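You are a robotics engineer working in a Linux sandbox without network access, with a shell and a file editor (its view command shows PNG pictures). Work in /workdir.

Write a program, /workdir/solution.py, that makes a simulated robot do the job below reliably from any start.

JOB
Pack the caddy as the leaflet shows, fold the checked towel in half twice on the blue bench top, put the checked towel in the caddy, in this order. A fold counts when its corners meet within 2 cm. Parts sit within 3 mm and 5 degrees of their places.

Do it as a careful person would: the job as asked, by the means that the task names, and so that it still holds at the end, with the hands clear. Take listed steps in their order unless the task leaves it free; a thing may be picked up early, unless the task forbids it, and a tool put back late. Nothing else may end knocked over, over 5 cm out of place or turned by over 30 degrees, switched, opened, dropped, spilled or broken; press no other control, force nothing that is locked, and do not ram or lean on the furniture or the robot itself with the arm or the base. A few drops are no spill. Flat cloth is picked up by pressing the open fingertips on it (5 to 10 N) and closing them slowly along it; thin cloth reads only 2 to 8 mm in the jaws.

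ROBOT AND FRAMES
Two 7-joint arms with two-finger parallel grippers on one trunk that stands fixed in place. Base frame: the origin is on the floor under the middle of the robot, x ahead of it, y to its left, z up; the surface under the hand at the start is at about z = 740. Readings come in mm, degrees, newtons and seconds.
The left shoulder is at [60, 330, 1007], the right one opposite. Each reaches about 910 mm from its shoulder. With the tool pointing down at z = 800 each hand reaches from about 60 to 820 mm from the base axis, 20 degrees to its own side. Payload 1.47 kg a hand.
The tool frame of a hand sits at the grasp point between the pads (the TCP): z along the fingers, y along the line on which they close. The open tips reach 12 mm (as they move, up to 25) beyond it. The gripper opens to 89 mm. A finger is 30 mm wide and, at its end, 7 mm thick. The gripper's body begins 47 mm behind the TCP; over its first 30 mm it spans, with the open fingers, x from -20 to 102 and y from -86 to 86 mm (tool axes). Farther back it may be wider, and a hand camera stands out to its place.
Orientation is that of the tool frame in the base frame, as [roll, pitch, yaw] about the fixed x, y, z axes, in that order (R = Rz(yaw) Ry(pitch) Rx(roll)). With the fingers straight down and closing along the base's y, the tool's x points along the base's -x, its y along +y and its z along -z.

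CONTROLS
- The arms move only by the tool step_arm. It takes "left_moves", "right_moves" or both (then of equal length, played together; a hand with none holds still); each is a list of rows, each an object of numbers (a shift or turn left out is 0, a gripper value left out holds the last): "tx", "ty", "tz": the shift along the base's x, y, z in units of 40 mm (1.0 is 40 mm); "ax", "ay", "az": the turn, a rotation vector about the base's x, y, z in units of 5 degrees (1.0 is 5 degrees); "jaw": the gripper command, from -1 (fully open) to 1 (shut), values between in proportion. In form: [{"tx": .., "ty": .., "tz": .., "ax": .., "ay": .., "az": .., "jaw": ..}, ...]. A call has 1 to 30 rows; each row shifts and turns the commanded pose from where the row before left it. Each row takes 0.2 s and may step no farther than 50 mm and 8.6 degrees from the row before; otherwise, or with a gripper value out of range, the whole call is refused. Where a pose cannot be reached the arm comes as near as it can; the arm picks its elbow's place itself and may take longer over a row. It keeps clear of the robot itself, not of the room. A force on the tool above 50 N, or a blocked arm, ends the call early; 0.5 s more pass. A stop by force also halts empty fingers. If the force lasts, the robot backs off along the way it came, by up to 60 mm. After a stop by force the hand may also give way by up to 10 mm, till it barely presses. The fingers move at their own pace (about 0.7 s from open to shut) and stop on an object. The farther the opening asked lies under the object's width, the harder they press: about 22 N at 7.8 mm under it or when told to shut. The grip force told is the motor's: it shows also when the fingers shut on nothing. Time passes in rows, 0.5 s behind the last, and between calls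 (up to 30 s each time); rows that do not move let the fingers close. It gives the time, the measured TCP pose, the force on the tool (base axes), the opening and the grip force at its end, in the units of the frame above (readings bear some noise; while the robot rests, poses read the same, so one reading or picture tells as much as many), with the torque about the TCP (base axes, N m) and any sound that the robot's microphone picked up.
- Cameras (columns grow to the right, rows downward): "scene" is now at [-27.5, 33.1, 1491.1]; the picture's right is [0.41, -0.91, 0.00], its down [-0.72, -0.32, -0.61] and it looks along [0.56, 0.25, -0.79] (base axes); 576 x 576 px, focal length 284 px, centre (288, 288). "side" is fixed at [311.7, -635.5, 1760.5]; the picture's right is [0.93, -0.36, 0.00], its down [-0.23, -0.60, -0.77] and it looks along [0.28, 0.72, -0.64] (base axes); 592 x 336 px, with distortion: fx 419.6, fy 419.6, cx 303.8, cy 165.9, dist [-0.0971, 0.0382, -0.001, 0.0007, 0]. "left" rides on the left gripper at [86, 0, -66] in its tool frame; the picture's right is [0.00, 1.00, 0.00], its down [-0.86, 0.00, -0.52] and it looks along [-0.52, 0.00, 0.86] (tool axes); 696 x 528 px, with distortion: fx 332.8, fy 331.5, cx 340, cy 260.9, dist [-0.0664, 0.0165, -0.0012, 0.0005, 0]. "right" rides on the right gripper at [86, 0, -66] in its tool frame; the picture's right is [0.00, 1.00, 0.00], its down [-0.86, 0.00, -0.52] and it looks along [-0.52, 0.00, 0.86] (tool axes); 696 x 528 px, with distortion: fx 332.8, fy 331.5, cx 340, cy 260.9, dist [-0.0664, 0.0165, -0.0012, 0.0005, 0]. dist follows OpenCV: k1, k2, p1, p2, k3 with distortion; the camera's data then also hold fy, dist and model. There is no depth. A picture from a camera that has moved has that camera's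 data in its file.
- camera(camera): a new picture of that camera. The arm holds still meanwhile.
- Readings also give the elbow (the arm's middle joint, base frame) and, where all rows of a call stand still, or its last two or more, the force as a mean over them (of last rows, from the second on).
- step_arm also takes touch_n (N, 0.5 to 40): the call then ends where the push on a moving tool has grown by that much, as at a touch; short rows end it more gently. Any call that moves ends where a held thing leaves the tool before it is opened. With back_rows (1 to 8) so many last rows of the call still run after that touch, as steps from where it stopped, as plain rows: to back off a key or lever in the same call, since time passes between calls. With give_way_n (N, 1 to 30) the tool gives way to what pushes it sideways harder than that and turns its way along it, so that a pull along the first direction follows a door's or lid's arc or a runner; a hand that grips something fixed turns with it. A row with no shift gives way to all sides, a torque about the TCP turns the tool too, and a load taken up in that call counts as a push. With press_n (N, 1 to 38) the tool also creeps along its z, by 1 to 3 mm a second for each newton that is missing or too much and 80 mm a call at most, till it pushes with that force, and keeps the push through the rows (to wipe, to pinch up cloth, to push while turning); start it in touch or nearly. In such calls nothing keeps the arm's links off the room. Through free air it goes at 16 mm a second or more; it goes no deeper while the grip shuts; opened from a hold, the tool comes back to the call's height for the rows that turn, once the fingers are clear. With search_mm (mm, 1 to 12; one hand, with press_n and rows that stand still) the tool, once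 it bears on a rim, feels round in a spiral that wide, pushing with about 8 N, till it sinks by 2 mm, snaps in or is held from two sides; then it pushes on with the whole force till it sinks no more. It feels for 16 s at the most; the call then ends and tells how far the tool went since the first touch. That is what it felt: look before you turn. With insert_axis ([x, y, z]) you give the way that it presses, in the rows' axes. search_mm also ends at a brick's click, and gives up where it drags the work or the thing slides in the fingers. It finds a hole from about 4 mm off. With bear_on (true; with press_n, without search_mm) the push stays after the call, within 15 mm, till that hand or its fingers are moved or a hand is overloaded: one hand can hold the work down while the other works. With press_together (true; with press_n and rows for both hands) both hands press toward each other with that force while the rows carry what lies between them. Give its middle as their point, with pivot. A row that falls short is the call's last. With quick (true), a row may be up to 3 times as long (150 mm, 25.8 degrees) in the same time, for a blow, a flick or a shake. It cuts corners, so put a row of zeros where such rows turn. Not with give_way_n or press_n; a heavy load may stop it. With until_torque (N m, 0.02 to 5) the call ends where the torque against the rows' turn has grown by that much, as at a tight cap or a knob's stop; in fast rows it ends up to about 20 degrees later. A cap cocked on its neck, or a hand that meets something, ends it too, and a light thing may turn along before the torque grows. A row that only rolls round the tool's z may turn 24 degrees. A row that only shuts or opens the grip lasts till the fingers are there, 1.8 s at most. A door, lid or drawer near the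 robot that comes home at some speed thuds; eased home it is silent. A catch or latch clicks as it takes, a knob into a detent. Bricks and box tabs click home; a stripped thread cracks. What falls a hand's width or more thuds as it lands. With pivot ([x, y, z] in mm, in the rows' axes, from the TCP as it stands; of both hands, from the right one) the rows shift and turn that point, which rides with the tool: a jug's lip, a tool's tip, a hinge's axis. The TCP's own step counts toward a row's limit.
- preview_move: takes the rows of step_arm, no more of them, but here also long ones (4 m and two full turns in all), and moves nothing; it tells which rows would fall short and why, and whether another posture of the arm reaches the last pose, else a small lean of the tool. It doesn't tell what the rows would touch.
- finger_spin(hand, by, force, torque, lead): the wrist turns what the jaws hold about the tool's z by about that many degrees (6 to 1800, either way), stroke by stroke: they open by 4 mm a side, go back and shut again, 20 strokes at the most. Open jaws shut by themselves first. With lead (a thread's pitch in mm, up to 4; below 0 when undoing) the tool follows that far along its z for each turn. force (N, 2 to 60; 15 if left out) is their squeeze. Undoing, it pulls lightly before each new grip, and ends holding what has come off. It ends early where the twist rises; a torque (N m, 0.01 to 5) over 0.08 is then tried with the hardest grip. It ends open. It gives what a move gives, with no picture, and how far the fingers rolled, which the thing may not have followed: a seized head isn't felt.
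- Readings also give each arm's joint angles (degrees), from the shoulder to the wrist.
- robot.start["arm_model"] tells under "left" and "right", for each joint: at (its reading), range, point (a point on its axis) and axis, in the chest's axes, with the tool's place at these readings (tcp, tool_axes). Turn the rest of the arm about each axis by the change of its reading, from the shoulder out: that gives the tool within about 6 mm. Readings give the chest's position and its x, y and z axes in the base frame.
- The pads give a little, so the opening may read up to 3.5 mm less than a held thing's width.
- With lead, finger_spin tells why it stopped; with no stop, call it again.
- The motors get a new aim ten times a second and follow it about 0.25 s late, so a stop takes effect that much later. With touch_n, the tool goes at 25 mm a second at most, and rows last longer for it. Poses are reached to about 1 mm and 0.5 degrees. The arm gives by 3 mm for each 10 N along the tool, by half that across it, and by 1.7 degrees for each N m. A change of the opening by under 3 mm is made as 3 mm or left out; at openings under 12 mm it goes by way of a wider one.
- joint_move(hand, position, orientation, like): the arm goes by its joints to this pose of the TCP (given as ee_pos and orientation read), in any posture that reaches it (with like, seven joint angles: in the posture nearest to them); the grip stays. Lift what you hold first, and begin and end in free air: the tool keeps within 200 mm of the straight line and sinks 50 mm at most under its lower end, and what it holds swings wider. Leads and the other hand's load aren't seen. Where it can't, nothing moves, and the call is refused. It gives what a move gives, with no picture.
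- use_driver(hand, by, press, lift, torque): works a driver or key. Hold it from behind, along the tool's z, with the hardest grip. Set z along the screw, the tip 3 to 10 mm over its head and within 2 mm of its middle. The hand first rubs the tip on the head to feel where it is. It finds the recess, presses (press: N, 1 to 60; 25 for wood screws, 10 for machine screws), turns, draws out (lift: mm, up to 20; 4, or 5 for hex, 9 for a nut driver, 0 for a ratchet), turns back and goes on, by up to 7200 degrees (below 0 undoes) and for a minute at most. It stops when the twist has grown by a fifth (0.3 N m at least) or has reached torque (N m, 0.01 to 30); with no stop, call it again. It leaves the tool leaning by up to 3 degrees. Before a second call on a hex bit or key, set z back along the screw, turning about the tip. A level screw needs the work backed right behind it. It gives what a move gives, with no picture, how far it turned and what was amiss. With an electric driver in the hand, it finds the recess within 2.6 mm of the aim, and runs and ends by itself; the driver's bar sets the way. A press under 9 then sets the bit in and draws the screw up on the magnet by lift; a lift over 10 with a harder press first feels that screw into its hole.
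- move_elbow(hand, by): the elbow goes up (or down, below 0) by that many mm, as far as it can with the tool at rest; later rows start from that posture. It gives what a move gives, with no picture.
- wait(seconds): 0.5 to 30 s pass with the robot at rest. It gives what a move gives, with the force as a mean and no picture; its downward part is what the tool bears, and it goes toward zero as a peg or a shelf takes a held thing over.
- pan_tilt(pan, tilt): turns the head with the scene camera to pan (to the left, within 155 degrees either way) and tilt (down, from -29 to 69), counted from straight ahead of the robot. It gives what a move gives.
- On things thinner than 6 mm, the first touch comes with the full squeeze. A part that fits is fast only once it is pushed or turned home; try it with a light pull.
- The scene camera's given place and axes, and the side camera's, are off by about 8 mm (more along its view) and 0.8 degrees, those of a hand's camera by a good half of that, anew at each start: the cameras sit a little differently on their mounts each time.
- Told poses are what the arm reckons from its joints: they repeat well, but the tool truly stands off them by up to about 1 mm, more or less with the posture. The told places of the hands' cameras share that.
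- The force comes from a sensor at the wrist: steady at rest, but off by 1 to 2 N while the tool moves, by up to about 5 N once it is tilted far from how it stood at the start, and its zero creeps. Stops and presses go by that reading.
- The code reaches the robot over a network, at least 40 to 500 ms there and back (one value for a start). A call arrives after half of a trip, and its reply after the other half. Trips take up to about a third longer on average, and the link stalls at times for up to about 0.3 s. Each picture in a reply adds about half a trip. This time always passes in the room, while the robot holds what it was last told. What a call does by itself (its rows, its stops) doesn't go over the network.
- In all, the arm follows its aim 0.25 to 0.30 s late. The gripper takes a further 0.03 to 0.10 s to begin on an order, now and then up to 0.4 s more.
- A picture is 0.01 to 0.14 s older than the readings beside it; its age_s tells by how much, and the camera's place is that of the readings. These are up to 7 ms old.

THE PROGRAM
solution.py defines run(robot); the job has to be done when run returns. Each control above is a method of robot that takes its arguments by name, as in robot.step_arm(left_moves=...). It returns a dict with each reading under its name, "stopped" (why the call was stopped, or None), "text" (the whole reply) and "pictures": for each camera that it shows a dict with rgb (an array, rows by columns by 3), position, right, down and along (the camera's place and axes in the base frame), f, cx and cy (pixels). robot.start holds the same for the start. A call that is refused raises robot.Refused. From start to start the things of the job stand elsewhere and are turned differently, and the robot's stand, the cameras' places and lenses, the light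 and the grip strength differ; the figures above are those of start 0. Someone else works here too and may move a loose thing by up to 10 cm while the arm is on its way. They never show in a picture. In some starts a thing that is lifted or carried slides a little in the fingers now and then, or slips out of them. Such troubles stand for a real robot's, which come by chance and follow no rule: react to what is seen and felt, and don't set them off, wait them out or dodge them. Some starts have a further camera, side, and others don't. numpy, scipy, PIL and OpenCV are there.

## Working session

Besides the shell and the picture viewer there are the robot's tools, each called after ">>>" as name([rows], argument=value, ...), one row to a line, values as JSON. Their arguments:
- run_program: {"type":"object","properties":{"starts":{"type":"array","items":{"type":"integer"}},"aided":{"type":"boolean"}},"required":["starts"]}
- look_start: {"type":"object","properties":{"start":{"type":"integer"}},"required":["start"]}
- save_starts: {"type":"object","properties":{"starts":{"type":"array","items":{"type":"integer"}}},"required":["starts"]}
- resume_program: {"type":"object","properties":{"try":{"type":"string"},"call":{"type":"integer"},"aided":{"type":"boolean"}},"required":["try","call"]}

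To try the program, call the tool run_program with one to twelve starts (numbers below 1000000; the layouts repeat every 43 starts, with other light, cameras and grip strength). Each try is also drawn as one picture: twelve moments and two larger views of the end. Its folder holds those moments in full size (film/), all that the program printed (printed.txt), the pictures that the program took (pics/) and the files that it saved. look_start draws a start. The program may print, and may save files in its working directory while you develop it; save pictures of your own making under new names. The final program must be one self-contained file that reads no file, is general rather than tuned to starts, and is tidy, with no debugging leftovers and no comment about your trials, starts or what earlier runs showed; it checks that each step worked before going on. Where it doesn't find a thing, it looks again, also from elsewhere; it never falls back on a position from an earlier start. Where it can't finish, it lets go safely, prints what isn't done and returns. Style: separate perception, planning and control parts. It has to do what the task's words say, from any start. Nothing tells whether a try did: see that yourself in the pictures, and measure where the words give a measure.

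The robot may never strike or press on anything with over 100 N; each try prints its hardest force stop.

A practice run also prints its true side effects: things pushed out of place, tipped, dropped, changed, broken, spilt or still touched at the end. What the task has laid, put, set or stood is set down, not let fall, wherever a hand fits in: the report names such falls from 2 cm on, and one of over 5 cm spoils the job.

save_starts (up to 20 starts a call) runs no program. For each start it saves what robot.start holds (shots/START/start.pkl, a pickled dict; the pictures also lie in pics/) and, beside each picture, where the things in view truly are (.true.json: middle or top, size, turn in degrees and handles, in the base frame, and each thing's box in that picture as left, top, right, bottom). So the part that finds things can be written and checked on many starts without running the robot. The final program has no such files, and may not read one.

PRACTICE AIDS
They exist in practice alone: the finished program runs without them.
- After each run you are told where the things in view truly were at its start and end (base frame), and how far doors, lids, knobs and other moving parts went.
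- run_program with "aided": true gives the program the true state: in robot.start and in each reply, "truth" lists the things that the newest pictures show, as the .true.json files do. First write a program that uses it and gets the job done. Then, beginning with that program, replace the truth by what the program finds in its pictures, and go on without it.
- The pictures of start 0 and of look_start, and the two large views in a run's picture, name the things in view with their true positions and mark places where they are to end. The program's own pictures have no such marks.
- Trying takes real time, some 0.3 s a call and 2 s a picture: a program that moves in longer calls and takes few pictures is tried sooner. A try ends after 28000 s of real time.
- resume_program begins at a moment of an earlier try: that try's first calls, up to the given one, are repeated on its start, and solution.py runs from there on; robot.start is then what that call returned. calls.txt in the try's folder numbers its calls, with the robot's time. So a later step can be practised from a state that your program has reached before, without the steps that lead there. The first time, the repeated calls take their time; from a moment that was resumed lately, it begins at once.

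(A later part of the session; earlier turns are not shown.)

```bash
cd /workdir; cat src/c_plan.py
```

```text
# ======================================================================================
# Planning
# ======================================================================================

def hand_points(opening):
    """Points on the fingers, the gripper, its camera and the wrist, in the tool frame."""
    outline = finger_outline(opening)
    along = np.concatenate([np.linspace(a, b, 5)[:-1] for a, b in zip(outline, outline[1:])])
    pad = [(15, opening / 2, tip_reach(opening) - back) for back in (0, 13, 26, 39)]
    fingers = [(across * x, side * y, z) for x, y, z in [*along, *pad] for across in (-1, -.5, 0, .5, 1) for side in (-1, 1)]
    wrist = [(*(heading(angle) * radius), z) for angle in range(0, 360, 24)
             for z, radius in ((-125, 42), (-150, 46), (-180, 48), (-210, 55), (-250, 65), (-300, 65))]
    return np.concatenate([fingers, wrist, box_points((-22, -50, -120), (22, 50, -47), 15),
                           box_points((-56, -20, -120), (-30, 20, -77), 14), box_points((20, -24, -112), (76, 24, -84), 19),
                           box_points((74, -46, -98), (112, 46, -57), 14)])


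@dataclass
class Scene:
    """What is known of the bench, and how much room there is over it."""
    corner: np.ndarray = None
    caddy: Frame = None
    leaflet: Frame = None
    towel: Cloth = None
    loose: dict = field(default_factory=dict)
    packed: list = field(default_factory=list)

    @property
    def parts(self):
        return [*self.loose.values(), *(seated(kind, self.caddy) for kind in self.packed)]

    def without(self, kind):
        return replace(self, loose={other: part for other, part in self.loose.items() if other != kind})

    def ground_at(self, points):
        """The height of what a part would rest on at each point."""
        local = self.caddy.to_local(points)
        on_towel = self.towel and np.all(np.abs(self.towel.frame.to_local(points)) < self.towel.size / 2, -1)
        return np.where(np.all(np.abs(local) < CADDY_HALF, -1), np.where(local[..., 1] > BLOCK_FROM_Y, BLOCK_Z, FLOOR_Z),
                        np.where(on_towel, TOWEL_Z, 0.0))

    def spots(self, spacing):
        """A grid over the bench, in front of the leaflet, at the height of the ground."""
        ticks = (np.arange(low, low + size, spacing) for low, size in zip(self.corner, BENCH_SIZE))
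        grid = np.stack(np.meshgrid(*ticks), -1).reshape(-1, 2)
        local = self.leaflet.to_local(grid)
        return at_height(grid, self.ground_at(grid))[(local[:, 0] < 0) | (np.abs(local[:, 1]) > LEAFLET_HALF_WIDTH)]

    def room(self, points):
        """The distance from each point to the nearest thing that stands on the bench, or to the walls behind it."""
        z = points[..., 2]
        gaps = [np.full(z.shape, 200.0)]

        def prism(outside, top):
            gaps.append(np.hypot(np.maximum(outside, 0), np.maximum(z - top, 0)))

        def beyond(local, middle, half):
            return np.linalg.norm(np.maximum(np.abs(local - middle) - half, 0), axis=-1)

        if self.corner is not None:
            gaps.append(np.min(self.corner + BENCH_SIZE + GAP_TO_WALLS - points[..., :2], -1).clip(0))
        for part in self.parts:
            if part.standing:
                distance = np.linalg.norm(points[..., :2] - part.middle[:2], axis=-1)
                for bottom, top, lower, upper, _ in part.kind.sections:
                    prism(distance - max(lower, upper), part.foot[2] + max(bottom * part.axis[2], top * part.axis[2]))
            else:
                frame, body = Frame(*part.middle[:2], bearing(part.axis)), part.points
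                prism(beyond(frame.to_local(points), 0, np.abs(frame.to_local(body)).max(0)), body[:, 2].max())
        if self.caddy:
            local = self.caddy.to_local(points)
            inside = np.min(np.array(TRAY_HALF) - np.abs(local - TRAY_MIDDLE), axis=-1)
            prism(np.maximum(beyond(local, 0, CADDY_HALF), inside), np.where(local[..., 1] < BLOCK_FROM_Y + 2, WALL_Z, BLOCK_Z))
            peg = next(kind.seat for kind in KINDS if kind.on_peg)
            prism(np.linalg.norm(local - peg, axis=-1) - PEG_RADIUS, PEG_Z)
        if self.leaflet:
            local = self.leaflet.to_local(points)
            front = np.clip(z, 0, LEAFLET_HEIGHT) * LEAFLET_LEAN / LEAFLET_HEIGHT
            outside = np.hypot(np.maximum(np.maximum(0.89 * (front - local[..., 0]), local[..., 0] - LEAFLET_DEPTH), 0),
                               np.maximum(np.abs(local[..., 1]) - LEAFLET_HALF_WIDTH, 0))
            prism(outside - 10, LEAFLET_HEIGHT + 10)
        if self.towel:
            prism(beyond(self.towel.frame.to_local(points), 0, self.towel.size / 2), 3)
        return np.min(gaps, 0)

    def clearance(self, poses, points, spare=0):
        """For each pose, the least room left round points of the tool frame; those within spare of the
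        TCP's own plane may come 6 mm nearer. The wrist's joint hangs below a hand that is tilted far."""
        placed = np.array([pose[:3] + points @ axes_of(pose).T for pose in poses])
        near = points[:, 2] > -spare
        room = self.room(placed)
        room = np.minimum(np.where(near & (room > 1.5), room + 6 * (placed[..., 2] > BLOCK_Z), room),
                          np.where(near, 200, placed[..., 2]))
        wrists = np.array([pose[:3] + axes_of(pose) @ WRIST_IN_HAND for pose in poses])
        wrist_room = np.minimum(self.room(wrists), wrists[:, 2]) - WRIST_RADIUS
        return np.minimum(room.min(1), np.where(np.array(poses)[:, 4] > 40, wrist_room, np.inf))


def nearby(spots, point, reach):
    return spots[np.linalg.norm(spots[:, :2] - point[:2], axis=1) < reach]


def reach_to_spare(hand, pose):
    """How much longer the arm is than the pose needs; below zero it is out of reach."""
    along = axes_of(pose)[:, 2]
    to_shoulder = SHOULDER[hand] - (pose[:3] + WRIST_IN_HAND[2] * along)
    axial = to_shoulder @ along
    stretch = np.hypot(axial, length(to_shoulder - axial * along) + WRIST_IN_HAND[0])
    return min(640 - stretch, stretch - 170)


def outward(hand, point):
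    """The azimuth at which the wrist's last joint is in the middle of its range."""
    return bearing(np.asarray(point)[:2] - SHOULDER[hand][:2])


def look_pose(target, azimuth, tilt, distance):
    """The pose from which the hand's camera sees the target a little above the picture's middle."""
    pose = pose_of(0, 0, 0, azimuth, tilt)
    pose[:3] = target - axes_of(pose) @ (CAMERA_IN_HAND + distance * np.array([-0.36, 0, 0.933]))
    return pose


def plan_looks(scene, point, turns, distance, tilts=21):
    """For each turn from the arm's own direction, the nearest pose in reach that looks down on the point."""
    poses = []
    for turn, tilt in np.broadcast(turns, tilts):
        choices = (look_pose(point, outward("left", point) + turn * share, tilt + more, distance)
                   for share in (1, 0.7, 0.4) for more in (0, 12, 24, 36))
        poses += islice((pose for pose in choices if reach_to_spare("left", pose) > 0
                         and scene.clearance([pose], hand_points(FULL_OPENING))[0] > 20), 1)
    return poses


def along_part(part, azimuth):
    """The nearest azimuth that has the fingers on both sides of a lying part."""
    return azimuth + (bearing(part.axis) - azimuth + 90) % 180 - 90 if part.lying else azimuth


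def holding_pose(part, azimuth, tilt):
    """The pose that has the part between the pads, 12 mm from their tips. The fingers' lowest corner is at
    a standing part's tip height, or else under its waist."""
    kind, lean = part.kind, np.radians(tilt)
    corner = 12 * np.cos(lean) + 15 * abs(np.sin(lean))
    floor = BLOCK_Z if part.waist[2] > BLOCK_Z + 7 else part.ground
    tips = part.ground + kind.tip_height if part.standing else max(floor + 3.5, part.waist[2] - (15 if part.lying else corner + 3))
    pose = pose_of(*part.waist[:2], tips + corner, along_part(part, azimuth), tilt)
    pose[:3] -= axes_of(pose)[:, 2] * (tip_reach(2 * kind.grip_radius) - 12)
    return pose


def pressing_pose(part, azimuth, tilt, roll):
    """The pose that has the fingertips, one radius apart, astride a lying part or on top of any other."""
    kind, top = part.kind, part.points[part.points[:, 2].argmax()]
    point, short = (part.waist, 0.87 * kind.grip_radius) if part.lying else (top if part.askew else at_height(part.waist, top[2]), 0)
    pose = pose_of(*point + UP * 15 * abs(np.sin(np.radians(tilt))), along_part(part, azimuth), tilt, roll)
    pose[:3] -= axes_of(pose)[:, 2] * (tip_reach(kind.grip_radius) + short)
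    return pose


def resting_pose(part, grasp, spot, azimuth, lean=0):
    """The pose, at this azimuth, that rests the part which is held at grasp on a spot, leaning toward the azimuth:
    by 0 it stands, by 90 either way it lies and by 180 it is upside down."""
    in_hand = part.axis @ axes_of(grasp)
    pose = pose_of(0, 0, 0, azimuth, wrap(np.degrees(np.arctan2(in_hand[0], -in_hand[2])) - lean))
    turned = part.carried(grasp, pose)
    pose[:3] = spot - at_height(turned.middle, turned.ground)
    return pose


def approach_opening(kind):
    return 2 * kind.grip_radius + 18


def release_opening(kind):
    return 2 * kind.grip_radius + 9


def headroom(part):
    """How far the hand rises from a grasp to be well clear of the part."""
    standing, lying = part.kind.height - part.kind.tip_height + 22, 2 * part.kind.radius + 30
    return standing if part.standing else lying if part.lying else max(standing, lying)


def rank_poses(scene, poses, opening, rise, margin=4):
    """The left hand's poses that are in reach, also rise higher, and clear of the scene, as (score, pose), best first."""
    poses = [pose for pose in poses if abs(pose[3] - outward("left", pose)) < 160
             and min(reach_to_spare("left", pose), reach_to_spare("left", shifted(pose, z=rise))) > 0]
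    if not poses:
        return []
    room = scene.clearance(poses, hand_points(opening), spare=1)
    scored = [(min(gap, 16) - 0.02 * abs(pose[3] - outward("left", pose)) + 0.05 * min(reach_to_spare("left", pose), 60)
               - max(0.1 * pose[4], -0.4 * pose[4]), pose) for gap, pose in zip(room, poses) if gap > margin]
    return sorted(scored, key=lambda item: -item[0])


def azimuths(point, step=10):
    return outward("left", point) + np.arange(-140, 141, step)


def azimuths_at(part):
    """The azimuths at which the fingers close nearly square to the part's axis."""
    if part.lying:
        return outward("left", part.middle) + np.array([-180, 0, 180])
    choices = azimuths(part.middle)
    return choices[np.abs(part.axis[:2] @ heading(choices + 90)) < min(0.3, 15 / part.kind.height)]


def rank_grasps(scene, part, tilt):
    others = scene.without(part.kind)
    if not part.standing or part.ground > 0:
        others = replace(others, towel=None)
    return rank_poses(others, [holding_pose(part, azimuth, tilt) for azimuth in azimuths_at(part)], approach_opening(part.kind), 90)


@dataclass(frozen=True)
class Transfer:
    """A way to move a part: it is grasped, and rested on a spot as resting_pose has it."""
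    score: float
    part: Part
    grasp: np.ndarray
    spot: np.ndarray
    azimuth: float
    lean: float


def plan_transfers(scene, part, spots, leans=(0,)):
    """The ways to rest a part on one of the spots, best first. One that is laid down points along the arm."""
    plans = []
    for tilt, lean in product((0, 15, 30, 42, 52, 60, 68, -15, -25), leans):
        for (score, grasp), spot in product(rank_grasps(scene, part, tilt)[:2], spots):
            choices = outward("left", spot) + np.arange(-30, 31, 15) if abs(lean) == 90 else azimuths(spot)
            if -45 < resting_pose(part, grasp, spot, 0, lean)[4] < 80:
                poses = [resting_pose(part, grasp, spot, azimuth, lean) for azimuth in choices]
                plans += [Transfer(score + more, part, grasp, spot, release[3], lean) for more, release
                          in rank_poses(scene.without(part.kind), poses, release_opening(part.kind), 110)[:2]]
    return sorted(plans, key=lambda plan: -plan.score)


@dataclass(frozen=True)
class Drag:
    """A way to move a part that cannot be grasped: it is pressed on and dragged by shift."""
    score: float
    part: Part
    press: np.ndarray
    shift: np.ndarray


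def plan_drags(scene, part):
    """The ways to drag a part to where it can be grasped, or the top of one that is askew toward upright, best first."""
    others = replace(scene.without(part.kind), towel=None)
    rolls = (0, -14, 14, -28, 28) if part.lying else (0,)
    presses = [pressing_pose(part, *angles) for angles in product(azimuths_at(part), (0, 20, 40, -20), rolls)]
    presses = sorted(rank_poses(others, presses, part.kind.grip_radius, 50, 2), key=lambda item: 0.2 * abs(item[1][5]) - item[0])
    if part.askew:
        return [Drag(score, part, press, at_height(-40 * part.axis, -6)) for score, press in presses]
    body, shares = part.points[part.points[:, 2] > part.ground + 4], np.linspace(0, 1, 9)
    plans = []
    for spot in nearby(scene.spots(16), part.middle, 110):
        shift = at_height(spot - part.middle, 0)
        touching = np.sum(others.room(body + shares[:, None, None] * shift) < 2, 1)
        if abs(spot[2] - part.ground) > 3 or np.any(spot[:2] < scene.corner + 50) or touching.max() > touching[0] or touching[-1]:
            continue
        ways = (press for _, press in presses[:6] if reach_to_spare("left", shifted(press, *shift)) > 0
                and others.clearance([shifted(press, *shift * share) for share in shares], hand_points(part.kind.grip_radius)).min() > 1)
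        for press in islice(ways, 1):
            grasps = [score for tilt in (0, 30) for score, _ in rank_grasps(scene, replace(part, foot=part.foot + shift), tilt)]
            if grasps:
                plans.append(Drag(max(grasps) - 0.06 * length(shift) - 8 * (spot[2] == TOWEL_Z), part, press, shift))
    return sorted(plans, key=lambda plan: -plan.score)


def plan_setting_aside(scene, part, grasp):
    """The pose that rests the part which is held at grasp on a free spot, upright if that can be."""
    for lean in (0, 90, -90):
        poses = [resting_pose(part, grasp, spot, azimuth, lean) for spot in free_spots(scene) for azimuth in azimuths(spot, 20)]
        for _, pose in rank_poses(scene, [pose for pose in poses if -45 < pose[4] < 80], release_opening(part.kind), 110):
            return pose
    raise Trouble("there is no free spot")


def free_spots(scene, count=3):
    """Roomy places within easy reach where a part can wait, well apart from each other and from the bench's edges."""
    spots = scene.spots(20)
    spots = spots[(spots[:, 2] < FLOOR_Z) & np.all(spots[:, :2] > scene.corner + 70, 1)]
    scores = np.minimum(replace(scene, towel=None).room(at_height(spots, 15)), 130) - 15 * (spots[:, 2] > 0)
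    scores += 0.6 * np.min(spots[:, :2] - scene.corner, 1).clip(0, 180)
    scores -= 0.4 * np.abs(np.linalg.norm(spots[:, :2] - SHOULDER["left"][:2], axis=1) - 470)
    if scene.towel:
        inside = np.min(scene.towel.size / 2 - np.abs(scene.towel.frame.to_local(spots)), 1)
        scores[(inside > -40) & (inside < 70)] = -np.inf
    chosen = []
    for _ in range(count):
        chosen.append(spots[np.argmax(scores)])
        scores[np.linalg.norm(spots - chosen[-1], axis=1) < 90] = -np.inf
    return chosen


def plan_packing(scene, kind):
    """The ways to make the next move toward packing a kind: its part into its seat; or else to a free spot,
    as near to upright as can be; or else a neighbour out of its way; or else a drag into the open."""
    part = scene.loose[kind]
    plans = [] if part.askew else plan_transfers(scene, part, [seated(kind, scene.caddy).foot])
    for leans in ((0,), (90, -90), (180,)):
        plans = plans or plan_transfers(scene, part, free_spots(scene), leans)
    for other in sorted(scene.without(kind).loose.values(), key=lambda other: length(other.middle - part.middle)):
        if not plans and any(rank_grasps(scene.without(other.kind), part, tilt) for tilt in (0, 30, 52)):
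            plans = plan_transfers(scene, other, free_spots(scene), (0, 90, -90, 180) if other.lean > 10 else (0,))
    return plans or plan_drags(scene, part)


def plan_route(scene, hand, start, goal, points, lowest, margin=18):
    """Poses that lead up from start, across and down to goal, with the points of the tool frame at
    least at the height lowest and clear of the scene while they cross."""
    def floor(pose):
        return lowest - (points @ axes_of(pose)[2]).min()

    def raised(pose, z):
        """The pose as near to that height as is in reach."""
        steps = [shifted(pose, z=rise) for rise in np.linspace(max(z - pose[2], 0), 0, 12)]
        return next((step for step in steps if reach_to_spare(hand, step) > 0), pose)

    def drawn_in(pose, pull):
        return shifted(pose, *-heading(outward(hand, pose)) * np.clip(length(pose[:2] - SHOULDER[hand][:2]) - 340, 0, pull))

    level = max(floor(start + (goal - start) * share) for share in np.linspace(0, 1, 5))
    routes = []
    for extra, pull in product((0, 30, 60, 100, 150, 200), (0, 70, 150, 230)):
        stations = (start, drawn_in(start, pull), drawn_in(goal, pull), goal)
        routes.append((extra + 0.7 * pull, [raised(pose, level + extra) for pose in stations]))
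    best_cost, best = np.inf, None
    for cost, crossing in sorted(routes, key=lambda route: route[0]):
        if cost >= best_cost:
            break
        poses = crossing[:1] + [pose for a, b in zip(crossing, crossing[1:]) for pose in between(a, b, 25, 12)]
        if min(reach_to_spare(hand, pose) for pose in poses) < -4:
            continue
        room = scene.clearance(poses, points).min()
        cost += 25 * max(margin - room, 0) + 5 * max(0, *(floor(pose) - pose[2] for pose in poses))
        if room > 4 and cost < best_cost:
            best_cost, best = cost, crossing
    if best is None:
        raise Trouble("there is no free way for the hand")
    return best + [goal]


def tips_at(point, z, azimuth, roll=0.0):
    """The pose that has the shut fingertips at this place."""
    pose = pose_of(*point[:2], z, azimuth, 0, roll)
    pose[:3] -= axes_of(pose)[:, 2] * TIP_LENGTH
    return pose


def plan_first_fold(towel, corner):
    """Both hands pinch the towel's middle line near its ends and lift it, so that the halves hang side by side,
    and lay them down with the right end over the bench's edge. Gives the paths of both hands by stage."""
    left, right = towel.corners[2:].mean(0), towel.corners[:2].mean(0)
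    half = length(left - right) / 2 - 25
    start = np.array([*(left + right) / 2, bearing(left - right) - 90])
    goal = np.array([max(corner[0] + 125, 359), corner[1] - OVERHANG + half + 29, 0])

    def paths(stations):
        return {hand: [tips_at(place[:2] + side * half * heading(place[2] + 90), z, place[2] - side * 90) for place, z in stations]
                for hand, side in SIDE.items()}

    def along(stations):
        return paths([(goal + (x, 0, 0), z) for x, z in stations])

    return {"approach": paths([(start, 100), (start, 14)]), "touch": paths([(start, -16)]), "peel": paths([(start, 30)]),
            "lift": paths([(place, 160) for place in np.linspace(start, goal + (60, 0, 0), 5)]),
            "lay": along([(75, 135), (55, 105), (-35, 20), (-75, 8)]), "leave": along([(-115, 10), (-115, 150)])}


def plan_second_fold(strip, corner):
    """The right hand takes the strip's overhanging end and turns it over onto the other end. Gives its paths by stage."""
    right, left = strip.frame.to_base([(0, -strip.size[1] / 2), (0, strip.size[1] / 2)])
    start = np.array([right[0], corner[1] - 1.5])
    way = unit(left - right)
    goal = left - way * (start[1] - right[1] + 11)
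    turns = np.linspace(0, np.pi, 25)[1:]

    def roll_in_reach(point, rolls):
        return next((roll for roll in rolls if reach_to_spare("right", tips_at(point, 12, 0, roll)) > 8), rolls[-1])

    last_roll = roll_in_reach(goal, range(-12, 7, 2))
    return {"approach": [tips_at(start - (0, 56), 60, 0, 60), tips_at(start - (0, 46), 10, 0, 60)], "grasp": [tips_at(start, 0, 0, 60)],
            "fold": [tips_at(start + (goal - start) * (1 - np.cos(turn)) / 2, 85 * np.sin(turn) + 12 * turn / np.pi, 0,
                             60 + (last_roll - 60) * turn / np.pi) for turn in turns],
            "leave": [tips_at(goal + way * 35, 12, 0, roll_in_reach(goal + way * 35, range(-6, 19, 2))), tips_at(goal + way * 20, 100, 0, 8)]}


def plan_packet_grasp(packet, corner):
    """The left hand takes the folded towel's loose end, which hangs over the bench's near edge, toward the side
    with the four corners, which keeps them together. Gives its paths by stage."""
    def path(stations):
        return [tips_at((corner[0] + x, packet.frame.y + TOWARD_CORNERS), z, -90, roll) for x, z, roll in stations]

    return {"approach": path([(64, 150, 0), (0, 90, 36), (-16, 50, 45), (-16, 3, 48)]), "grasp": path([(-1, 0, 54)]),
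            "lift": path([(9, 40, 45), (64, 130, 22), (124, 215, 0)])}


def plan_packet_laying(scene, hanging):
    """The paths, by stage, that lay the hanging towel along the caddy's tray, the same side up as before."""
    middle, plans = scene.caddy.to_base(TRAY_MIDDLE), []
    ahead = outward("left", middle)
    for way in (scene.caddy.yaw, scene.caddy.yaw + 180):
        azimuth, lane = ahead + wrap(way + 90 - ahead), Frame(*middle, way)

        def path(stations):
            return [tips_at(lane.to_base((along, 4 - TOWARD_CORNERS)), FLOOR_Z + z, azimuth, roll) for along, z, roll in stations]

        curve = [(-98 + 164 * gone, 14 + (hanging - 14) * high, 5 + 10 * min(1, 1.5 * high))
                 for gone, high in ((0, 1.05), (0.22, 0.9), (0.47, 0.7), (0.73, 0.42), (0.88, 0.2), (1, 0))]
        plan = {"hover": path([(-98, hanging + 45, 15)]), "lay": path(curve), "leave": path([(88, 16, 0), (92, 36, 0), (92, 110, 0)])}
        poses = sum(plan.values(), [])
        spare = min(reach_to_spare("left", pose) for pose in poses)
        room = scene.clearance(poses, hand_points(30), spare=1).min()
        if spare > 0 and abs(azimuth - ahead) < 150:
            plans.append((min(spare, 30) + 4 * min(room, 12) - 0.1 * abs(azimuth - ahead) - 8 * np.cos(np.radians(way - ahead)), plan))
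    if not plans:
        raise Trouble("the tray is out of reach")
    return max(plans, key=lambda plan: plan[0])[1]
```

```bash
cd /workdir; sed -n 1,330p src/e_job.py
```

```text
# ======================================================================================
# The job: keeping the scene up to date
# ======================================================================================

LEFT_REST, RIGHT_REST = pose_of(400, 330, 330), pose_of(330, -480, 300, -20)
OVERVIEW = (pose_of(400, 620, 345, 25, 36), pose_of(450, 300, 325, 0, 40), pose_of(430, 20, 325, -15, 36),
            pose_of(350, 170, 300, -10, 15))
OTHER_OVERVIEW = (pose_of(420, 60, 260, -70, 20), pose_of(600, 60, 240, -20, 42), pose_of(600, 300, 330, 10, 42),
                  pose_of(400, 400, 270, 70, 15), pose_of(370, 720, 330, 60, 25))
SURE, LIKELY, FAINT = 0.72, 0.5, 0.36


class Lookout:
    """Carries the left hand's camera round and keeps the scene up to date with what it sees."""

    def __init__(self, hands):
        self.hands, self.scene = hands, Scene()
        self.mount, self.gains = None, np.ones(3)

    def look(self, hand="left"):
        hands, mount = self.hands, self.mount if hand == "left" else None
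        return View(hands.picture(hand), hands.pose(hand), hands.opening(hand), hands.level, mount, self.gains)

    def travel(self, goal, points, lowest, **options):
        """Takes the left hand over everything to goal, by way of its rest if the arm has to unwind."""
        hands = self.hands

        def follow_route(goal, slack):
            hands.move("left", *plan_route(self.scene, "left", hands.pose("left"), goal, points, lowest), slack=slack, **options)

        if hands.winding("left") < WOUND:
            follow_route(goal, np.inf)
            if hands.is_at("left", goal) and hands.winding("left") < STUCK:
                return
        follow_route(LEFT_REST, 9)
        hands.unwind("left")
        follow_route(goal, 1)

    def go(self, goal, opening):
        """Travels with the empty hand."""
        self.travel(goal, hand_points(opening), 125, opening=opening)

    def look_from(self, poses):
        """Pictures from those of the poses that the hand gets to."""
        views = []
        for pose in poses:
            try:
                self.go(pose, FULL_OPENING)
            except Trouble:
                continue
            views.append(self.look())
        if not views:
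            raise Trouble("the camera could not be brought into place")
        return views

    def look_down_on(self, point, turns, distance, tilts=21):
        """Pictures of a point from above, at about these turns from the arm's own direction."""
        return self.look_from(plan_looks(self.scene, point, turns, distance, tilts))

    def survey(self):
        """Finds the things of the job, and the camera's place on the hand."""
        scene, views = self.scene, []
        for poses in (OVERVIEW, OTHER_OVERVIEW, OVERVIEW):
            views += self.look_from(poses)
            self.gains[:] = white_balance(views[1:3] or views)
            try:
                self.calibrate(views)
            except Trouble as trouble:
                print(f"Looking again: {trouble}.")
                views = views if self.mount is None else []
                continue
            scene.corner = find_bench_corner(views)
            if scene.corner is not None:
                break
        else:
            raise Trouble("the bench and the caddy were not found")
        outline = find_towel(views, WORK_MIDDLE, 420, TOWEL_Z)
        scene.towel = None if outline is None else Cloth.around(outline, 0)
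        self.find_parts(views, KINDS, scene.spots(4))

    def calibrate(self, views):
        """Finds the leaflet and the caddy, and then the camera's mount from several sides of the caddy."""
        scene = self.scene
        score, scene.leaflet = find_leaflet(views)
        if score < 0.35:
            raise Trouble("the leaflet was not found")
        _, rough = outline_caddy(views, WORK_MIDDLE + (-100, 330), 300, range(0, 180, 3))
        nearest = min(views, key=lambda view: length(view.position[:2] - rough.origin))
        scene.caddy, _, mount, quality = max((fit_caddy([nearest], Scene(caddy=replace(rough, yaw=rough.yaw + turn)),
                                                        (20, 14, 10, 6, 4), np.zeros(6)) for turn in (0, 180)), key=lambda fit: fit[3])
        if quality < 0.5:
            raise Trouble("the caddy was not found")
        block = at_height(scene.caddy.to_base((0, 90)), BLOCK_Z)
        close = [nearest] + self.look_down_on(block, (95, 0, -95), 230, tilts=(0, 35, 0))
        for spans in ((20, 14, 10, 6), (6, 4, 3, 2)):
            scene.caddy, rise, mount, quality = fit_caddy(close, scene, spans, mount)
            for view in views + close:
                view.calibrate(mount)
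        if quality < 0.6:
            raise Trouble("the pictures of the caddy do not agree")
        self.mount = mount
        if abs(rise) > 4:
            self.hands.level += rise
            raise Trouble("the bench is at another height")

    def find_parts(self, views, kinds, spots, enough=SURE, least=LIKELY):
        """Looks for loose parts at the spots. The plain white one comes last, as labels look like it."""
        scene = self.scene
        for kind in sorted(kinds, key=lambda kind: kind.mark[0] == "white"):
            scene.loose.pop(kind, None)
            sights = sights_of(views, scene.parts)
            rating, part = search_part(sights, kind, spots, 1)
            if rating < enough:
                for stance, doubt in [(0, 0.0)] + [(-1, 0.08)] * kind.stands_on_head:
                    other_rating, other = search_part(sights, kind, spots, stance)
                    if other_rating - doubt > rating:
                        rating, part = other_rating, other
            if rating > least:
                scene.loose[kind] = part

    def search_for(self, kind, near=None):
        """Looks for a part that has gone missing: round a place, then all over the bench, then from elsewhere.
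        Tells whether it was found."""
        scene, rounds = self.scene, [(OVERVIEW, np.inf), (OTHER_OVERVIEW, np.inf)]
        if near is not None:
            rounds.insert(0, (plan_looks(scene, at_height(near, 20), (35, -35), 300), 200))
        for poses, reach in filter(lambda item: item[0], rounds):
            views = self.look_from(poses)
            self.follow_caddy(views)
            self.note_packed(views, [kind])
            if kind not in scene.packed:
                spots = scene.spots(4)
                self.find_parts(views, [kind], spots if reach == np.inf else nearby(spots, near, reach), enough=np.inf, least=FAINT)
            if any(self.study(part, views) for part in scene.parts if part.kind == kind):
                return True
        return False

    def study(self, part, views):
        """Looks closely, and from three sides, at a part that may have come to lean. Tells whether it is there."""
        scene, kind = self.scene, part.kind
        poses = plan_looks(scene, part.middle, (75, 0, -75), 215, (-5, 48, -5))
        views = self.look_from(poses) + views[:3 - len(poses)] if poses else views
        scene.loose.pop(kind, None)
        self.note_packed(views, [kind])
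        packed = kind in scene.packed
        floor = BLOCK_Z if packed or scene.ground_at(part.middle) == BLOCK_Z else -50.0
        sights = sights_of(views, [other for other in scene.parts if other.kind != kind], part.middle)
        rating, found = refine_part(sights, seated(kind, scene.caddy) if packed else part, floor)
        free_rating, free = search_askew(sights, found, floor)
        if free_rating > max(rating + 0.13, LIKELY + 0.1) and not (packed and free.lean < 15):
            scene.packed[:] = [other for other in scene.packed if other != kind]
            scene.loose[kind] = replace(free, axis=UP * round(free.axis[2])) if free.standing else free
        elif rating > LIKELY and not packed:
            scene.loose[kind] = found
        return packed or kind in scene.loose

    def follow_caddy(self, views, held=None):
        """Finds the caddy at or near its last place. Tells whether it did."""
        scene = replace(self.scene, loose={**self.scene.loose, **({held.kind: held} if held else {})})
        fits = [fit_caddy(views, scene, (10, 5, 3, 2))]
        if fits[0][3] < 0.7:
            _, rough = outline_caddy(views, scene.caddy.origin, 200, scene.caddy.yaw + np.arange(-45, 46, 3))
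            fits.append(fit_caddy(views, replace(scene, caddy=rough), (16, 10, 5, 3, 2)))
        caddy, _, _, quality = max(fits, key=lambda fit: fit[3])
        moved = length(caddy.origin - scene.caddy.origin) > 8 or abs(caddy.yaw - scene.caddy.yaw) > 3
        found = quality > 0.45 and outline_caddy(views, caddy.origin, 0, [caddy.yaw])[0] > 0.15 if moved else quality > 0.36
        if found:
            self.scene.caddy = caddy
        return found

    def follow_parts(self, views):
        """Looks again for the loose parts that should show in the pictures and do not."""
        scene = self.scene
        for kind, part in list(scene.loose.items()):
            sights = sights_of(views, scene.without(kind).parts, part.middle)
            if share_in_sight(sights, part) > 0.7 and refine_part(sights, part)[0] < 0.4:
                self.find_parts(views, [kind], nearby(scene.spots(4), part.middle, 150), enough=np.inf, least=SURE)

    def note_packed(self, views, kinds):
        """Notes for each of the kinds whether it sits in its seat, rather than over it or elsewhere."""
        scene = self.scene
        for kind in kinds:
            part = seated(kind, scene.caddy)
            sights = sights_of(views, [other for other in scene.parts if other.kind != kind], part.middle)
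            rating, found = refine_part(sights, part, BLOCK_Z)
            perched = refine_part(sights, Part(kind, part.foot + UP * (BLOCK_Z - FLOOR_Z)), BLOCK_Z)[0]
            sits = rating > max(0.4, perched - 0.03) and length(found.foot - part.foot) < 4.5
            scene.packed[:] = [other for other in scene.packed if other != kind]
            if sits:
                scene.packed.append(kind)
                scene.loose.pop(kind, None)

    def measure_towel(self, near, yaw, z=4.0):
        """The rectangle round the towel, from pictures that show all of it; looks all over the bench if need be."""
        for _ in range(3):
            ahead = outward("left", near)
            views = self.look_down_on(at_height(near - 30 * heading(0), z), [np.clip(-ahead, -50, 50)], 400)
            outline = find_towel(views, near, 330, z)
            if outline is None:
                outline = find_towel(self.look_from(OVERVIEW), WORK_MIDDLE, 520, z)
                if outline is None:
                    break
            elif shows_all_round(views, outline, z):
                return Cloth.around(outline, yaw)
            else:
                near = Cloth.around(outline, yaw).frame.origin
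                views += self.look_down_on(at_height(near, z), (-60, 60), 400)
                outline = find_towel(views, near, 330, z)
                if shows_all_round(views, outline, z):
                    return Cloth.around(outline, yaw)
            near = Cloth.around(outline, yaw).frame.origin
        raise Trouble("the towel is not to be seen as a whole")


# ======================================================================================
# The job: packing
# ======================================================================================

class Packer:
    """Brings the parts into their seats with the left hand. The held part is as it was with the hand at grasp."""

    def __init__(self, hands, lookout):
        self.hands, self.lookout, self.scene = hands, lookout, lookout.scene
        self.last_seen = {}
        self.part = self.grasp = None

    def pack_all(self):
        """Packs the parts in the leaflet's order, and then checks them all together."""
        for _ in range(2):
            for kind in KINDS:
                self.pack(kind)
            views = self.lookout.look_down_on(at_height(self.scene.caddy.to_base((0, 95)), BLOCK_Z), (35, -35), 300)
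            self.lookout.follow_caddy(views)
            self.lookout.note_packed(views, list(self.scene.packed))
            if len(self.scene.packed) == len(KINDS):
                return

    def pack(self, kind):
        failures = 0
        for _ in range(16):
            if kind in self.scene.packed or failures > 5:
                return
            try:
                if kind in self.scene.loose:
                    self.last_seen[kind] = self.scene.loose[kind].middle
                    plans = plan_packing(self.scene, kind)
                    if not plans:
                        del self.scene.loose[kind]
                        raise Trouble("there is no way to move it")
                    plan = plans[failures // 2 * 3 % len(plans)]
                    (self.drag if isinstance(plan, Drag) else self.transfer)(plan)
                elif not self.lookout.search_for(kind, self.last_seen.pop(kind, None)):
                    print(f"The {kind.name} is nowhere to be seen.")
                    return
            except Trouble as trouble:
                print(f"Packing the {kind.name}: {trouble}.")
                failures += 1
                self.hands.put_down("left")

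    def transfer(self, plan):
        """Moves a part, unless it turns out to be elsewhere than planned."""
        hands, lookout, kind = self.hands, self.lookout, plan.part.kind
        into_seat = length(plan.spot - seated(kind, self.scene.caddy).foot) < 1
        part = self.approach(plan.part, plan.grasp, approach_opening(kind))
        if part is None:
            return
        self.take(part, holding_pose(part, *plan.grasp[3:5]))
        try:
            self.lift()
            if not into_seat:
                self.set_down(resting_pose(self.part, self.grasp, plan.spot, plan.azimuth, plan.lean))
            elif not self.seat(plan.azimuth):
                self.set_down(plan_setting_aside(self.scene, self.part, self.grasp))
                raise Trouble("it did not go into its seat")
        finally:
            part = self.part.carried(self.grasp, hands.pose("left"))
            self.last_seen[kind] = part.middle
        hands.grip(["left"], [max(release_opening(kind), hands.opening("left") + 7)] * 3)
        hands.move("left", shifted(hands.pose("left"), z=headroom(part) + 10), step=20)
        views = [lookout.look()]
        if into_seat:
            lookout.follow_caddy(views, seated(kind, self.scene.caddy))
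            lookout.note_packed(views, [kind])

    def drag(self, plan):
        """Presses on a part and drags it, unless it turns out to be elsewhere than planned."""
        hands, kind = self.hands, plan.part.kind
        part = self.approach(plan.part, plan.press, kind.grip_radius)
        if part is None:
            return
        press = pressing_pose(part, *plan.press[3:])
        del self.scene.loose[kind]
        hands.move("left", shifted(press, z=15), step=15)
        if not hands.feel("left", shifted(press, z=-9), 1.5, step=2.5) or hands.pose("left")[2] > press[2] + 6:
            raise Trouble("the fingers did not come down on it")
        hands.slide("left", pose_of(*plan.shift), 3)
        hands.move("left", shifted(hands.pose("left"), z=45), step=10)
        self.last_seen[kind] = part.middle + plan.shift

    def approach(self, part, pose, opening):
        """Hovers over the part and looks at it closely. Gives the part, if it is where it was thought to be."""
        scene, lookout, kind = self.scene, self.lookout, part.kind
        lookout.go(shifted(pose, z=headroom(part)), opening)
        views = [lookout.look()]
        before = dict(scene.loose)
        lookout.follow_parts(views)
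        rating, found = refine_part(sights_of(views, scene.without(kind).parts, part.middle), scene.loose.get(kind, part))
        self.last_seen[kind] = part.middle
        if rating < 0.4:
            scene.loose.pop(kind, None)
            return None
        scene.loose[kind] = found
        unchanged = all(length(other.foot - before[other.kind].foot) < 9 for other in scene.loose.values())
        return found if unchanged and abs(found.lean - part.lean) < 1 else None

    def take(self, part, grasp):
        """Goes down round the part and grasps it, which centres it between the pads."""
        hands, kind = self.hands, part.kind
        del self.scene.loose[kind]
        hands.move("left", shifted(grasp, z=headroom(part) - 8), step=15)
        if hands.feel("left", grasp, 6) and hands.pose("left")[2] > grasp[2] + 4:
            raise Trouble("the fingers met something on their way down")
        hands.shut(["left"], approach_opening(kind) - 5, 2 * kind.grip_radius - 5, 5)
        if not self.has_in_hand(kind) or hands.opening("left") > 2 * kind.grip_radius + (12 if part.askew else 4):
            raise Trouble("the fingers did not close on it")
        self.grasp = hands.pose("left")
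        closing = axes_of(self.grasp)[:, 1]
        self.part = Part(kind, part.foot + closing * ((self.grasp[:3] - part.foot) @ closing),
                         unit(part.axis - closing * (part.axis @ closing)))
```

```bash
cd /workdir; sed -n 331,610p src/e_job.py; cat dev/wrapdev.py
```

```text
    def has_in_hand(self, kind):
        return self.hands.holds("left") and self.hands.opening("left") > 2 * kind.grip_radius - 7

    def check_grip(self):
        if not self.has_in_hand(self.part.kind):
            raise Trouble("it slipped out")

    def look_at_part(self):
        """Checks that the part is still held, and notes where it sits in the fingers. Gives the picture."""
        self.check_grip()
        view = self.lookout.look()
        self.part, self.grasp = find_held_part(view, self.part.carried(self.grasp, view.pose)), view.pose
        return view

    def lift(self):
        """Raises the held part so far that it cannot reach down to where it stood, however it slides."""
        hands = self.hands
        before = min(hands.force("left")[2], 0)
        hands.move("left", shifted(hands.pose("left"), z=headroom(self.part) - 16), step=30)
        if hands.force("left")[2] < before - 4.5:
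            raise Trouble("something heavy hangs on it")
        self.look_at_part()

    def carry(self, goal):
        """Takes the held part to the pose goal, low but with room for it to slide down in the fingers."""
        hands, part = self.hands, self.part
        body = np.concatenate([part.points, part.points - UP * 12])
        points = np.concatenate([hand_points(hands.opening("left")), (body - self.grasp[:3]) @ axes_of(self.grasp)])
        self.lookout.travel(goal, points, 18, step=30)

    def seat(self, azimuth):
        """Brings the held part over its seat and pushes it home. Tells whether it went in."""
        hands, scene, kind = self.hands, self.scene, self.part.kind
        depth, radii = BLOCK_Z - FLOOR_Z, [6, 9]

        def seated_pose(azimuth):
            return resting_pose(self.part, self.grasp, seated(kind, scene.caddy).foot, azimuth)

        for _ in range(5):
            expected = scene.caddy.to_base(kind.seat)
            for height in (35, 125):
                self.carry(shifted(seated_pose(azimuth), z=depth + height))
                if self.lookout.follow_caddy([self.look_at_part()], self.part):
                    break
            else:
                return False
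            if length(scene.caddy.to_base(kind.seat) - expected) > 12:
                ranked = rank_poses(scene, map(seated_pose, azimuths(expected)), release_opening(kind), 110)
                azimuth = ranked[0][1][3] if ranked else azimuth
                continue
            home, radius = seated_pose(azimuth), radii.pop(0)
            hands.move("left", shifted(home, z=depth + 25), step=15)
            hands.feel("left", shifted(home, z=-8), 3, step=3)
            if 2 < hands.pose("left")[2] - home[2] < depth - 4:
                hands.feel("left", shifted(home, z=-8), 7, step=3)
            if hands.pose("left")[2] > home[2] + 9:
                hands.push_home("left", radius)
            self.check_grip()
            if hands.pose("left")[2] < home[2] + 9:
                return True
            self.lift()
            if not radii:
                break
        return False

    def set_down(self, pose):
        """Brings the held part over a resting pose and lowers it till it rests."""
        self.carry(shifted(pose, z=25))
        self.hands.feel("left", shifted(pose, z=-10), 3, step=3)


# ======================================================================================
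# The job: the towel
# ======================================================================================

class Folder:
    """Folds the towel with both hands and lays it in the tray."""

    def __init__(self, hands, lookout):
        self.hands, self.lookout, self.scene = hands, lookout, lookout.scene
        self.towel = self.scene.towel
        self.flat_size = None

    def measure(self, near, yaw, z=4.0):
        self.towel = self.lookout.measure_towel(np.asarray(near)[:2], yaw, z)
        return self.towel

    def rest_right_hand(self):
        pose = self.hands.pose("right")
        self.hands.move("right", pose_of(pose[0], pose[1] - 60, max(pose[2], 200), pose[3]), RIGHT_REST, opening=FULL_OPENING)
        if self.hands.winding("right") > WOUND:
            self.hands.unwind("right")

    def fold_once(self):
        hands, scene = self.hands, self.scene
        self.flat_size = self.measure(self.towel.frame.origin if self.towel else WORK_MIDDLE, 0, TOWEL_Z).size
        for attempt in range(5):
            flat = self.towel
            plan = plan_first_fold(flat, scene.corner)
            if self.pinch(plan, 7 + attempt):
                break
            print("The towel was not pinched evenly with both hands; trying again.")
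            hands.play(hands.rows({hand: [shifted(path[0], z=18)] for hand, path in plan["touch"].items()}, 10, 8))
            hands.grip(SIDE, [0, 0, *range(12, 53, 5)], press_n=4)
            hands.move_both({hand: path[:1] for hand, path in plan["approach"].items()})
            self.rest_right_hand()
            self.smooth(flat)
        else:
            raise Trouble("the towel could not be pinched")
        hands.move_both(plan["lift"], step=22, settle=3)
        hands.move_both(plan["lay"], step=15)
        hands.grip(SIDE, [15, 30])
        hands.move_both(plan["leave"], step=15)
        self.rest_right_hand()
        strip = self.measure(scene.corner + (175, self.flat_size[1] / 2 - OVERHANG), 0)
        self.check_fold(strip.size, self.flat_size / (2, 1), (12, 20))

    def pinch(self, plan, tolerance):
        """Pinches the middle line with both hands and raises it a little. Tells whether both hold it, with
        equal halves on both sides."""
        hands = self.hands

        def both_hold():
            return all(1.2 < hands.opening(hand) < 9 for hand in SIDE)

        self.lookout.go(shifted(plan["approach"]["left"][0], z=60), 52)
        hands.move("right", shifted(plan["approach"]["right"][0], y=-60, z=100), opening=52)
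        hands.move_both(plan["approach"])
        for hand in SIDE:
            hands.feel(hand, plan["touch"][hand][0], 3, step=2.5)
        hands.grip(SIDE, [52, 52, 52, *range(47, 13, -5), 0, 0, 0, 0], press_n=7)
        return (both_hold() and not hands.play(hands.rows(plan["peel"], 10, 8)) and both_hold()
                and all(abs(pinch_offset(self.lookout.look(hand))) < tolerance for hand in SIDE))

    def smooth(self, flat):
        """Draws the corners that a pinch has pulled in back out to where they were, which opens any pleat."""
        outwards = rectangle(-1, 1, 0, 0) @ flat.frame.axes
        self.measure(flat.frame.origin, 0, TOWEL_Z)
        for _ in range(3):
            corners = self.towel.corners
            missing = np.sum((flat.corners - corners) * outwards, 1)
            if max(missing[:2].sum(), missing[2:].sum()) < 12:
                return
            for corner, outward_way, distance in zip(corners, outwards, missing):
                if distance > 6:
                    point = corner + 34 * unit(flat.frame.origin - corner)
                    self.push(point, flat.frame.yaw, 16, outward_way * min(distance + 3, 60), 0)
            self.measure(flat.frame.origin, 0, TOWEL_Z)

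    @staticmethod
    def check_fold(size, expected, allowed):
        if np.any(size - expected > allowed) or np.any(size - expected < -20):
            raise Trouble(f"the folded towel measures {size.round()} mm instead of {expected.round()}")

    def fold_again(self):
        hands, corner = self.hands, self.scene.corner
        for _ in range(4):
            strip = self.towel
            error = strip.frame.y - strip.size[1] / 2 - (corner[1] - OVERHANG)
            if abs(error) > 8 or abs(strip.frame.yaw) > 4:
                self.slide(strip.frame.origin - (0, error), 0)
                continue
            plan = plan_second_fold(strip, corner)
            self.lookout.go(pose_of(330, corner[1] + 520, 260, -60), FULL_OPENING)
            hands.move("right", shifted(plan["approach"][0], z=80), *plan["approach"], opening=55)
            hands.move("right", *plan["grasp"], step=10)
            hands.shut(["right"], 47, 10, 8)
            if 1.2 < hands.opening("right") < 14:
                break
            print("The strip's end was not grasped; trying again.")
            hands.grip(["right"], [25, 40, 55])
            hands.move("right", *plan["approach"][::-1], step=15)
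            self.rest_right_hand()
            self.measure(strip.frame.origin, 0)
        else:
            raise Trouble("the strip's end could not be grasped")
        hands.move("right", *plan["fold"], step=25)
        hands.grip(["right"], [15, 30])
        hands.move("right", *plan["leave"], step=15)
        self.rest_right_hand()
        packet = self.measure(strip.frame.to_base((0, strip.size[1] / 4)), 90)
        self.check_fold(packet.size, self.flat_size[::-1] / 2, (12, 20))

    def push(self, point, azimuth, opening, shift, turn):
        """Presses on the towel at a point with the left fingertips, and shifts and turns them."""
        hands = self.hands
        self.lookout.go(tips_at(point, 17, azimuth), opening)
        hands.feel("left", tips_at(point, -14, azimuth), 2, step=2.5)
        hands.slide("left", pose_of(*shift, 0, turn), 5)
        hands.move("left", shifted(hands.pose("left"), z=50))

    def slide(self, place, yaw):
        """Slides the folded towel to a place and a yaw."""
        frame = self.towel.frame
        turn = float(np.clip(wrap(yaw - frame.yaw), -110, 110))
        azimuth = -60 - turn / 2
        self.push(frame.origin, azimuth + (frame.yaw - azimuth + 90) % 180 - 90, 80, place - frame.origin, turn)
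        self.measure(place, frame.yaw + turn)

    def bring_to_edge(self):
        """Slides the folded towel till its loose end hangs over the bench's near edge."""
        corner = self.scene.corner
        for _ in range(5):
            frame, size = self.towel.frame, self.towel.size
            place = np.array([corner[0] - OVERHANG + size[0] / 2, max(60, corner[1] + 105)])
            turn = abs(wrap(180 - frame.yaw))
            if turn < 3 and abs(frame.x - place[0]) < 4 and abs(frame.y - place[1]) < 40:
                return
            self.slide(place + (60 * (turn > 20), 0), 180)
        raise Trouble("the towel could not be slid to the bench's edge")

    def put_in_caddy(self):
        hands, scene, lookout = self.hands, self.scene, self.lookout
        if not lookout.follow_caddy(lookout.look_down_on(at_height(scene.caddy.origin, BLOCK_Z), [0], 330)):
            lookout.follow_caddy(lookout.look_from(OVERVIEW))
        hanging = self.towel.size[0] - OVERHANG + 2
        laying = plan_packet_laying(scene, hanging)
        for _ in range(3):
            self.bring_to_edge()
            plan = plan_packet_grasp(self.towel, scene.corner)
            lookout.go(plan["approach"][0], 55)
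            hands.move("left", *plan["approach"][1:])
            hands.move("left", *plan["grasp"], step=10)
            hands.shut(["left"], 47, 10, 8)
            if 3 < hands.opening("left") < 16:
                break
            print("The folded towel was not grasped; trying again.")
            hands.grip(["left"], [25, 40, 55])
            hands.move("left", *plan["approach"][::-1], step=15)
            self.measure(self.towel.frame.origin, 180)
        else:
            raise Trouble("the folded towel could not be grasped")
        hands.move("left", *plan["lift"], step=20)
        towel = box_points((TOWARD_CORNERS - 90, -20, TIP_LENGTH), (TOWARD_CORNERS + 72, 20, TIP_LENGTH + hanging + 10), 20)
        points = np.concatenate([hand_points(5), towel])
        upright = laying["hover"][0] * (1, 1, 1, 1, 1, 0) + pose_of(0, 0, 12)
        hands.move("left", *plan_route(scene, "left", hands.pose("left"), upright, points, 50), step=30)
        hands.move("left", *laying["hover"], settle=4)
        hands.move("left", *laying["lay"], step=18)
        hands.grip(["left"], [15, 30])
        hands.move("left", *laying["leave"], step=12)
        self.check_in_tray()

    def check_in_tray(self):
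        caddy = self.scene.caddy
        packet = self.measure(caddy.to_base(TRAY_MIDDLE), caddy.yaw, FLOOR_Z + 5)
        if np.any(np.abs(caddy.to_local(packet.corners) - TRAY_MIDDLE) > np.add(TRAY_HALF, 6)):
            raise Trouble("the towel is not wholly in the tray")
        self.check_fold(packet.size, self.flat_size[::-1] / 2, (20, 22))


def run(robot):
    hands = Hands(robot)
    lookout = Lookout(hands)
    to_do = ["the first fold", "the second fold", "putting the towel in the caddy"]
    try:
        start = {hand: hands.pose(hand) for hand in SIDE}
        hands.move_both({hand: [pose_of(*pose[:2], max(pose[2], 310), *pose[3:])] for hand, pose in start.items()})
        hands.move("right", pose_of(*RIGHT_REST[:3], start["right"][3]), RIGHT_REST)
        lookout.survey()
        Packer(hands, lookout).pack_all()
        folder = Folder(hands, lookout)
        lookout.scene.towel = None
        for step in (folder.fold_once, folder.fold_again, folder.put_in_caddy):
            step()
            to_do.pop(0)
    except Trouble as trouble:
        print(f"Giving up: {trouble}.")
        for hand in SIDE:
            hands.put_down(hand)
    to_do[:0] = [f"packing the {kind.name}" for kind in KINDS if kind not in lookout.scene.packed]
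    print("Not done: " + ", ".join(to_do) + "." if to_do else "The job is done.")


# ---------------------------------------------------------------- development logging
import pickle, time, traceback, builtins
_f=open('log.txt','w'); LOG=[]; _H=[None]
def log(*a): builtins.print('%6.1f'%(_H[0].state['t'] if _H[0] else 0),*a,file=_f,flush=True)
def print(*a): log('PRINT',*a); builtins.print(*[str(x)[:160] for x in a])
def _r(x):
    if isinstance(x,Part): return '%s@%s%s'%(x.kind.name[:4],x.foot.round(1).tolist(),'' if x.lean<.5 else ' ax%s'%x.axis.round(2).tolist())
    if isinstance(x,Frame): return 'F(%.1f,%.1f,%.1f)'%(x.x,x.y,x.yaw)
    if isinstance(x,Cloth): return 'Cloth(%s,%s)'%(_r(x.frame),x.size.round().tolist())
    if isinstance(x,Transfer): return _r((x.part,x.grasp,x.spot,x.azimuth,x.lean))
    if isinstance(x,Drag): return _r((x.part,x.press,x.shift))
    if isinstance(x,Kind): return x.name
    if isinstance(x,np.ndarray): return str(x.round(1).tolist()) if x.size<9 else '[..]'
    if isinstance(x,(float,np.floating)): return '%.2f'%x
    if isinstance(x,(tuple,list)): return '('+' '.join(_r(i) for i in x[:8])+')'
    if isinstance(x,(int,str,bool,np.bool_)) or x is None: return str(x)
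    return '.'
_depth=[0]
def _trace(owner,name,args=True,quiet=False):
    f=getattr(owner,name) if owner else globals()[name]
    def g(*a,**k):
        if owner: log('>',name,_r(a[1:]) if args else '')
        _depth[0]+=quiet
        try: r=f(*a,**k)
        finally: _depth[0]-=quiet
        if r is not None and not _depth[0]: log('  ',name,_r(r) )
        return r
    setattr(owner,name,g) if owner else globals().__setitem__(name,g)
for n in ('fit_caddy','outline_caddy','find_leaflet','find_bench_corner','refine_part','find_held_part','pinch_offset','shows_all_round'): _trace(None,n,quiet=n=='refine_part')
_trace(Hands,'unwind')
_trace(None,'search_part',quiet=True); _trace(None,'search_askew',quiet=True)
for n in ('search_for','study','follow_parts','note_packed','measure_towel'): _trace(Lookout,n)
for n in ('transfer','drag','take','seat','set_down'): _trace(Packer,n)
for n in ('fold_once','pinch','push','fold_again','slide','put_in_caddy'): _trace(Folder,n)
_play=Hands.play
def play(self,rows,**o):
    _H[0]=self; r=_play(self,rows,**o); s=self.state
    for h in rows: log('   .',h[0],len(rows[h]),*o.items(),self.pose(h).round(1).tolist(),'F',s[h+'_contact_force'],'w',s[h+'_grip_width'],s[h+'_gripper_force'],'q',np.round(s[h+'_joint angles']).astype(int).tolist(),'E',np.round(s[h+'_elbow']).astype(int).tolist(),(r or '')[:90])
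    return r
Hands.play=play
def picture(self,hand):
    r=self.robot.camera(camera=hand); p=dict(r['pictures'][hand]); p.pop('rgb')
    tag=[f.name for f in traceback.extract_stack() if f.name in('run','survey','calibrate','approach','seat','lift','transfer','search_for','study','pack_all','fold_once','pinch','smooth','fold_again','slide','put_in_caddy','check_in_tray')][-1]
    LOG.append(dict(tag=tag,pic=p,hand=hand,pose=self.pose(hand),w=self.opening(hand),truth=r.get('truth'),mount=_L[0].mount,gains=_L[0].gains,t=self.state['t'])); pickle.dump(LOG,open('log.pkl','wb')); log('PIC',len(LOG)-1,tag)
    return r['pictures'][hand]
Hands.picture=picture
_L=[None]; _init=Lookout.__init__
def _i(self,h): _init(self,h); _L[0]=self
Lookout.__init__=_i
_run=run
def run(robot):
    try: _run(robot)
    except Exception as e: log(traceback.format_exc()); builtins.print('EXC',repr(e)[:200],[f.name for f in traceback.extract_tb(e.__traceback__)][-3:])
```

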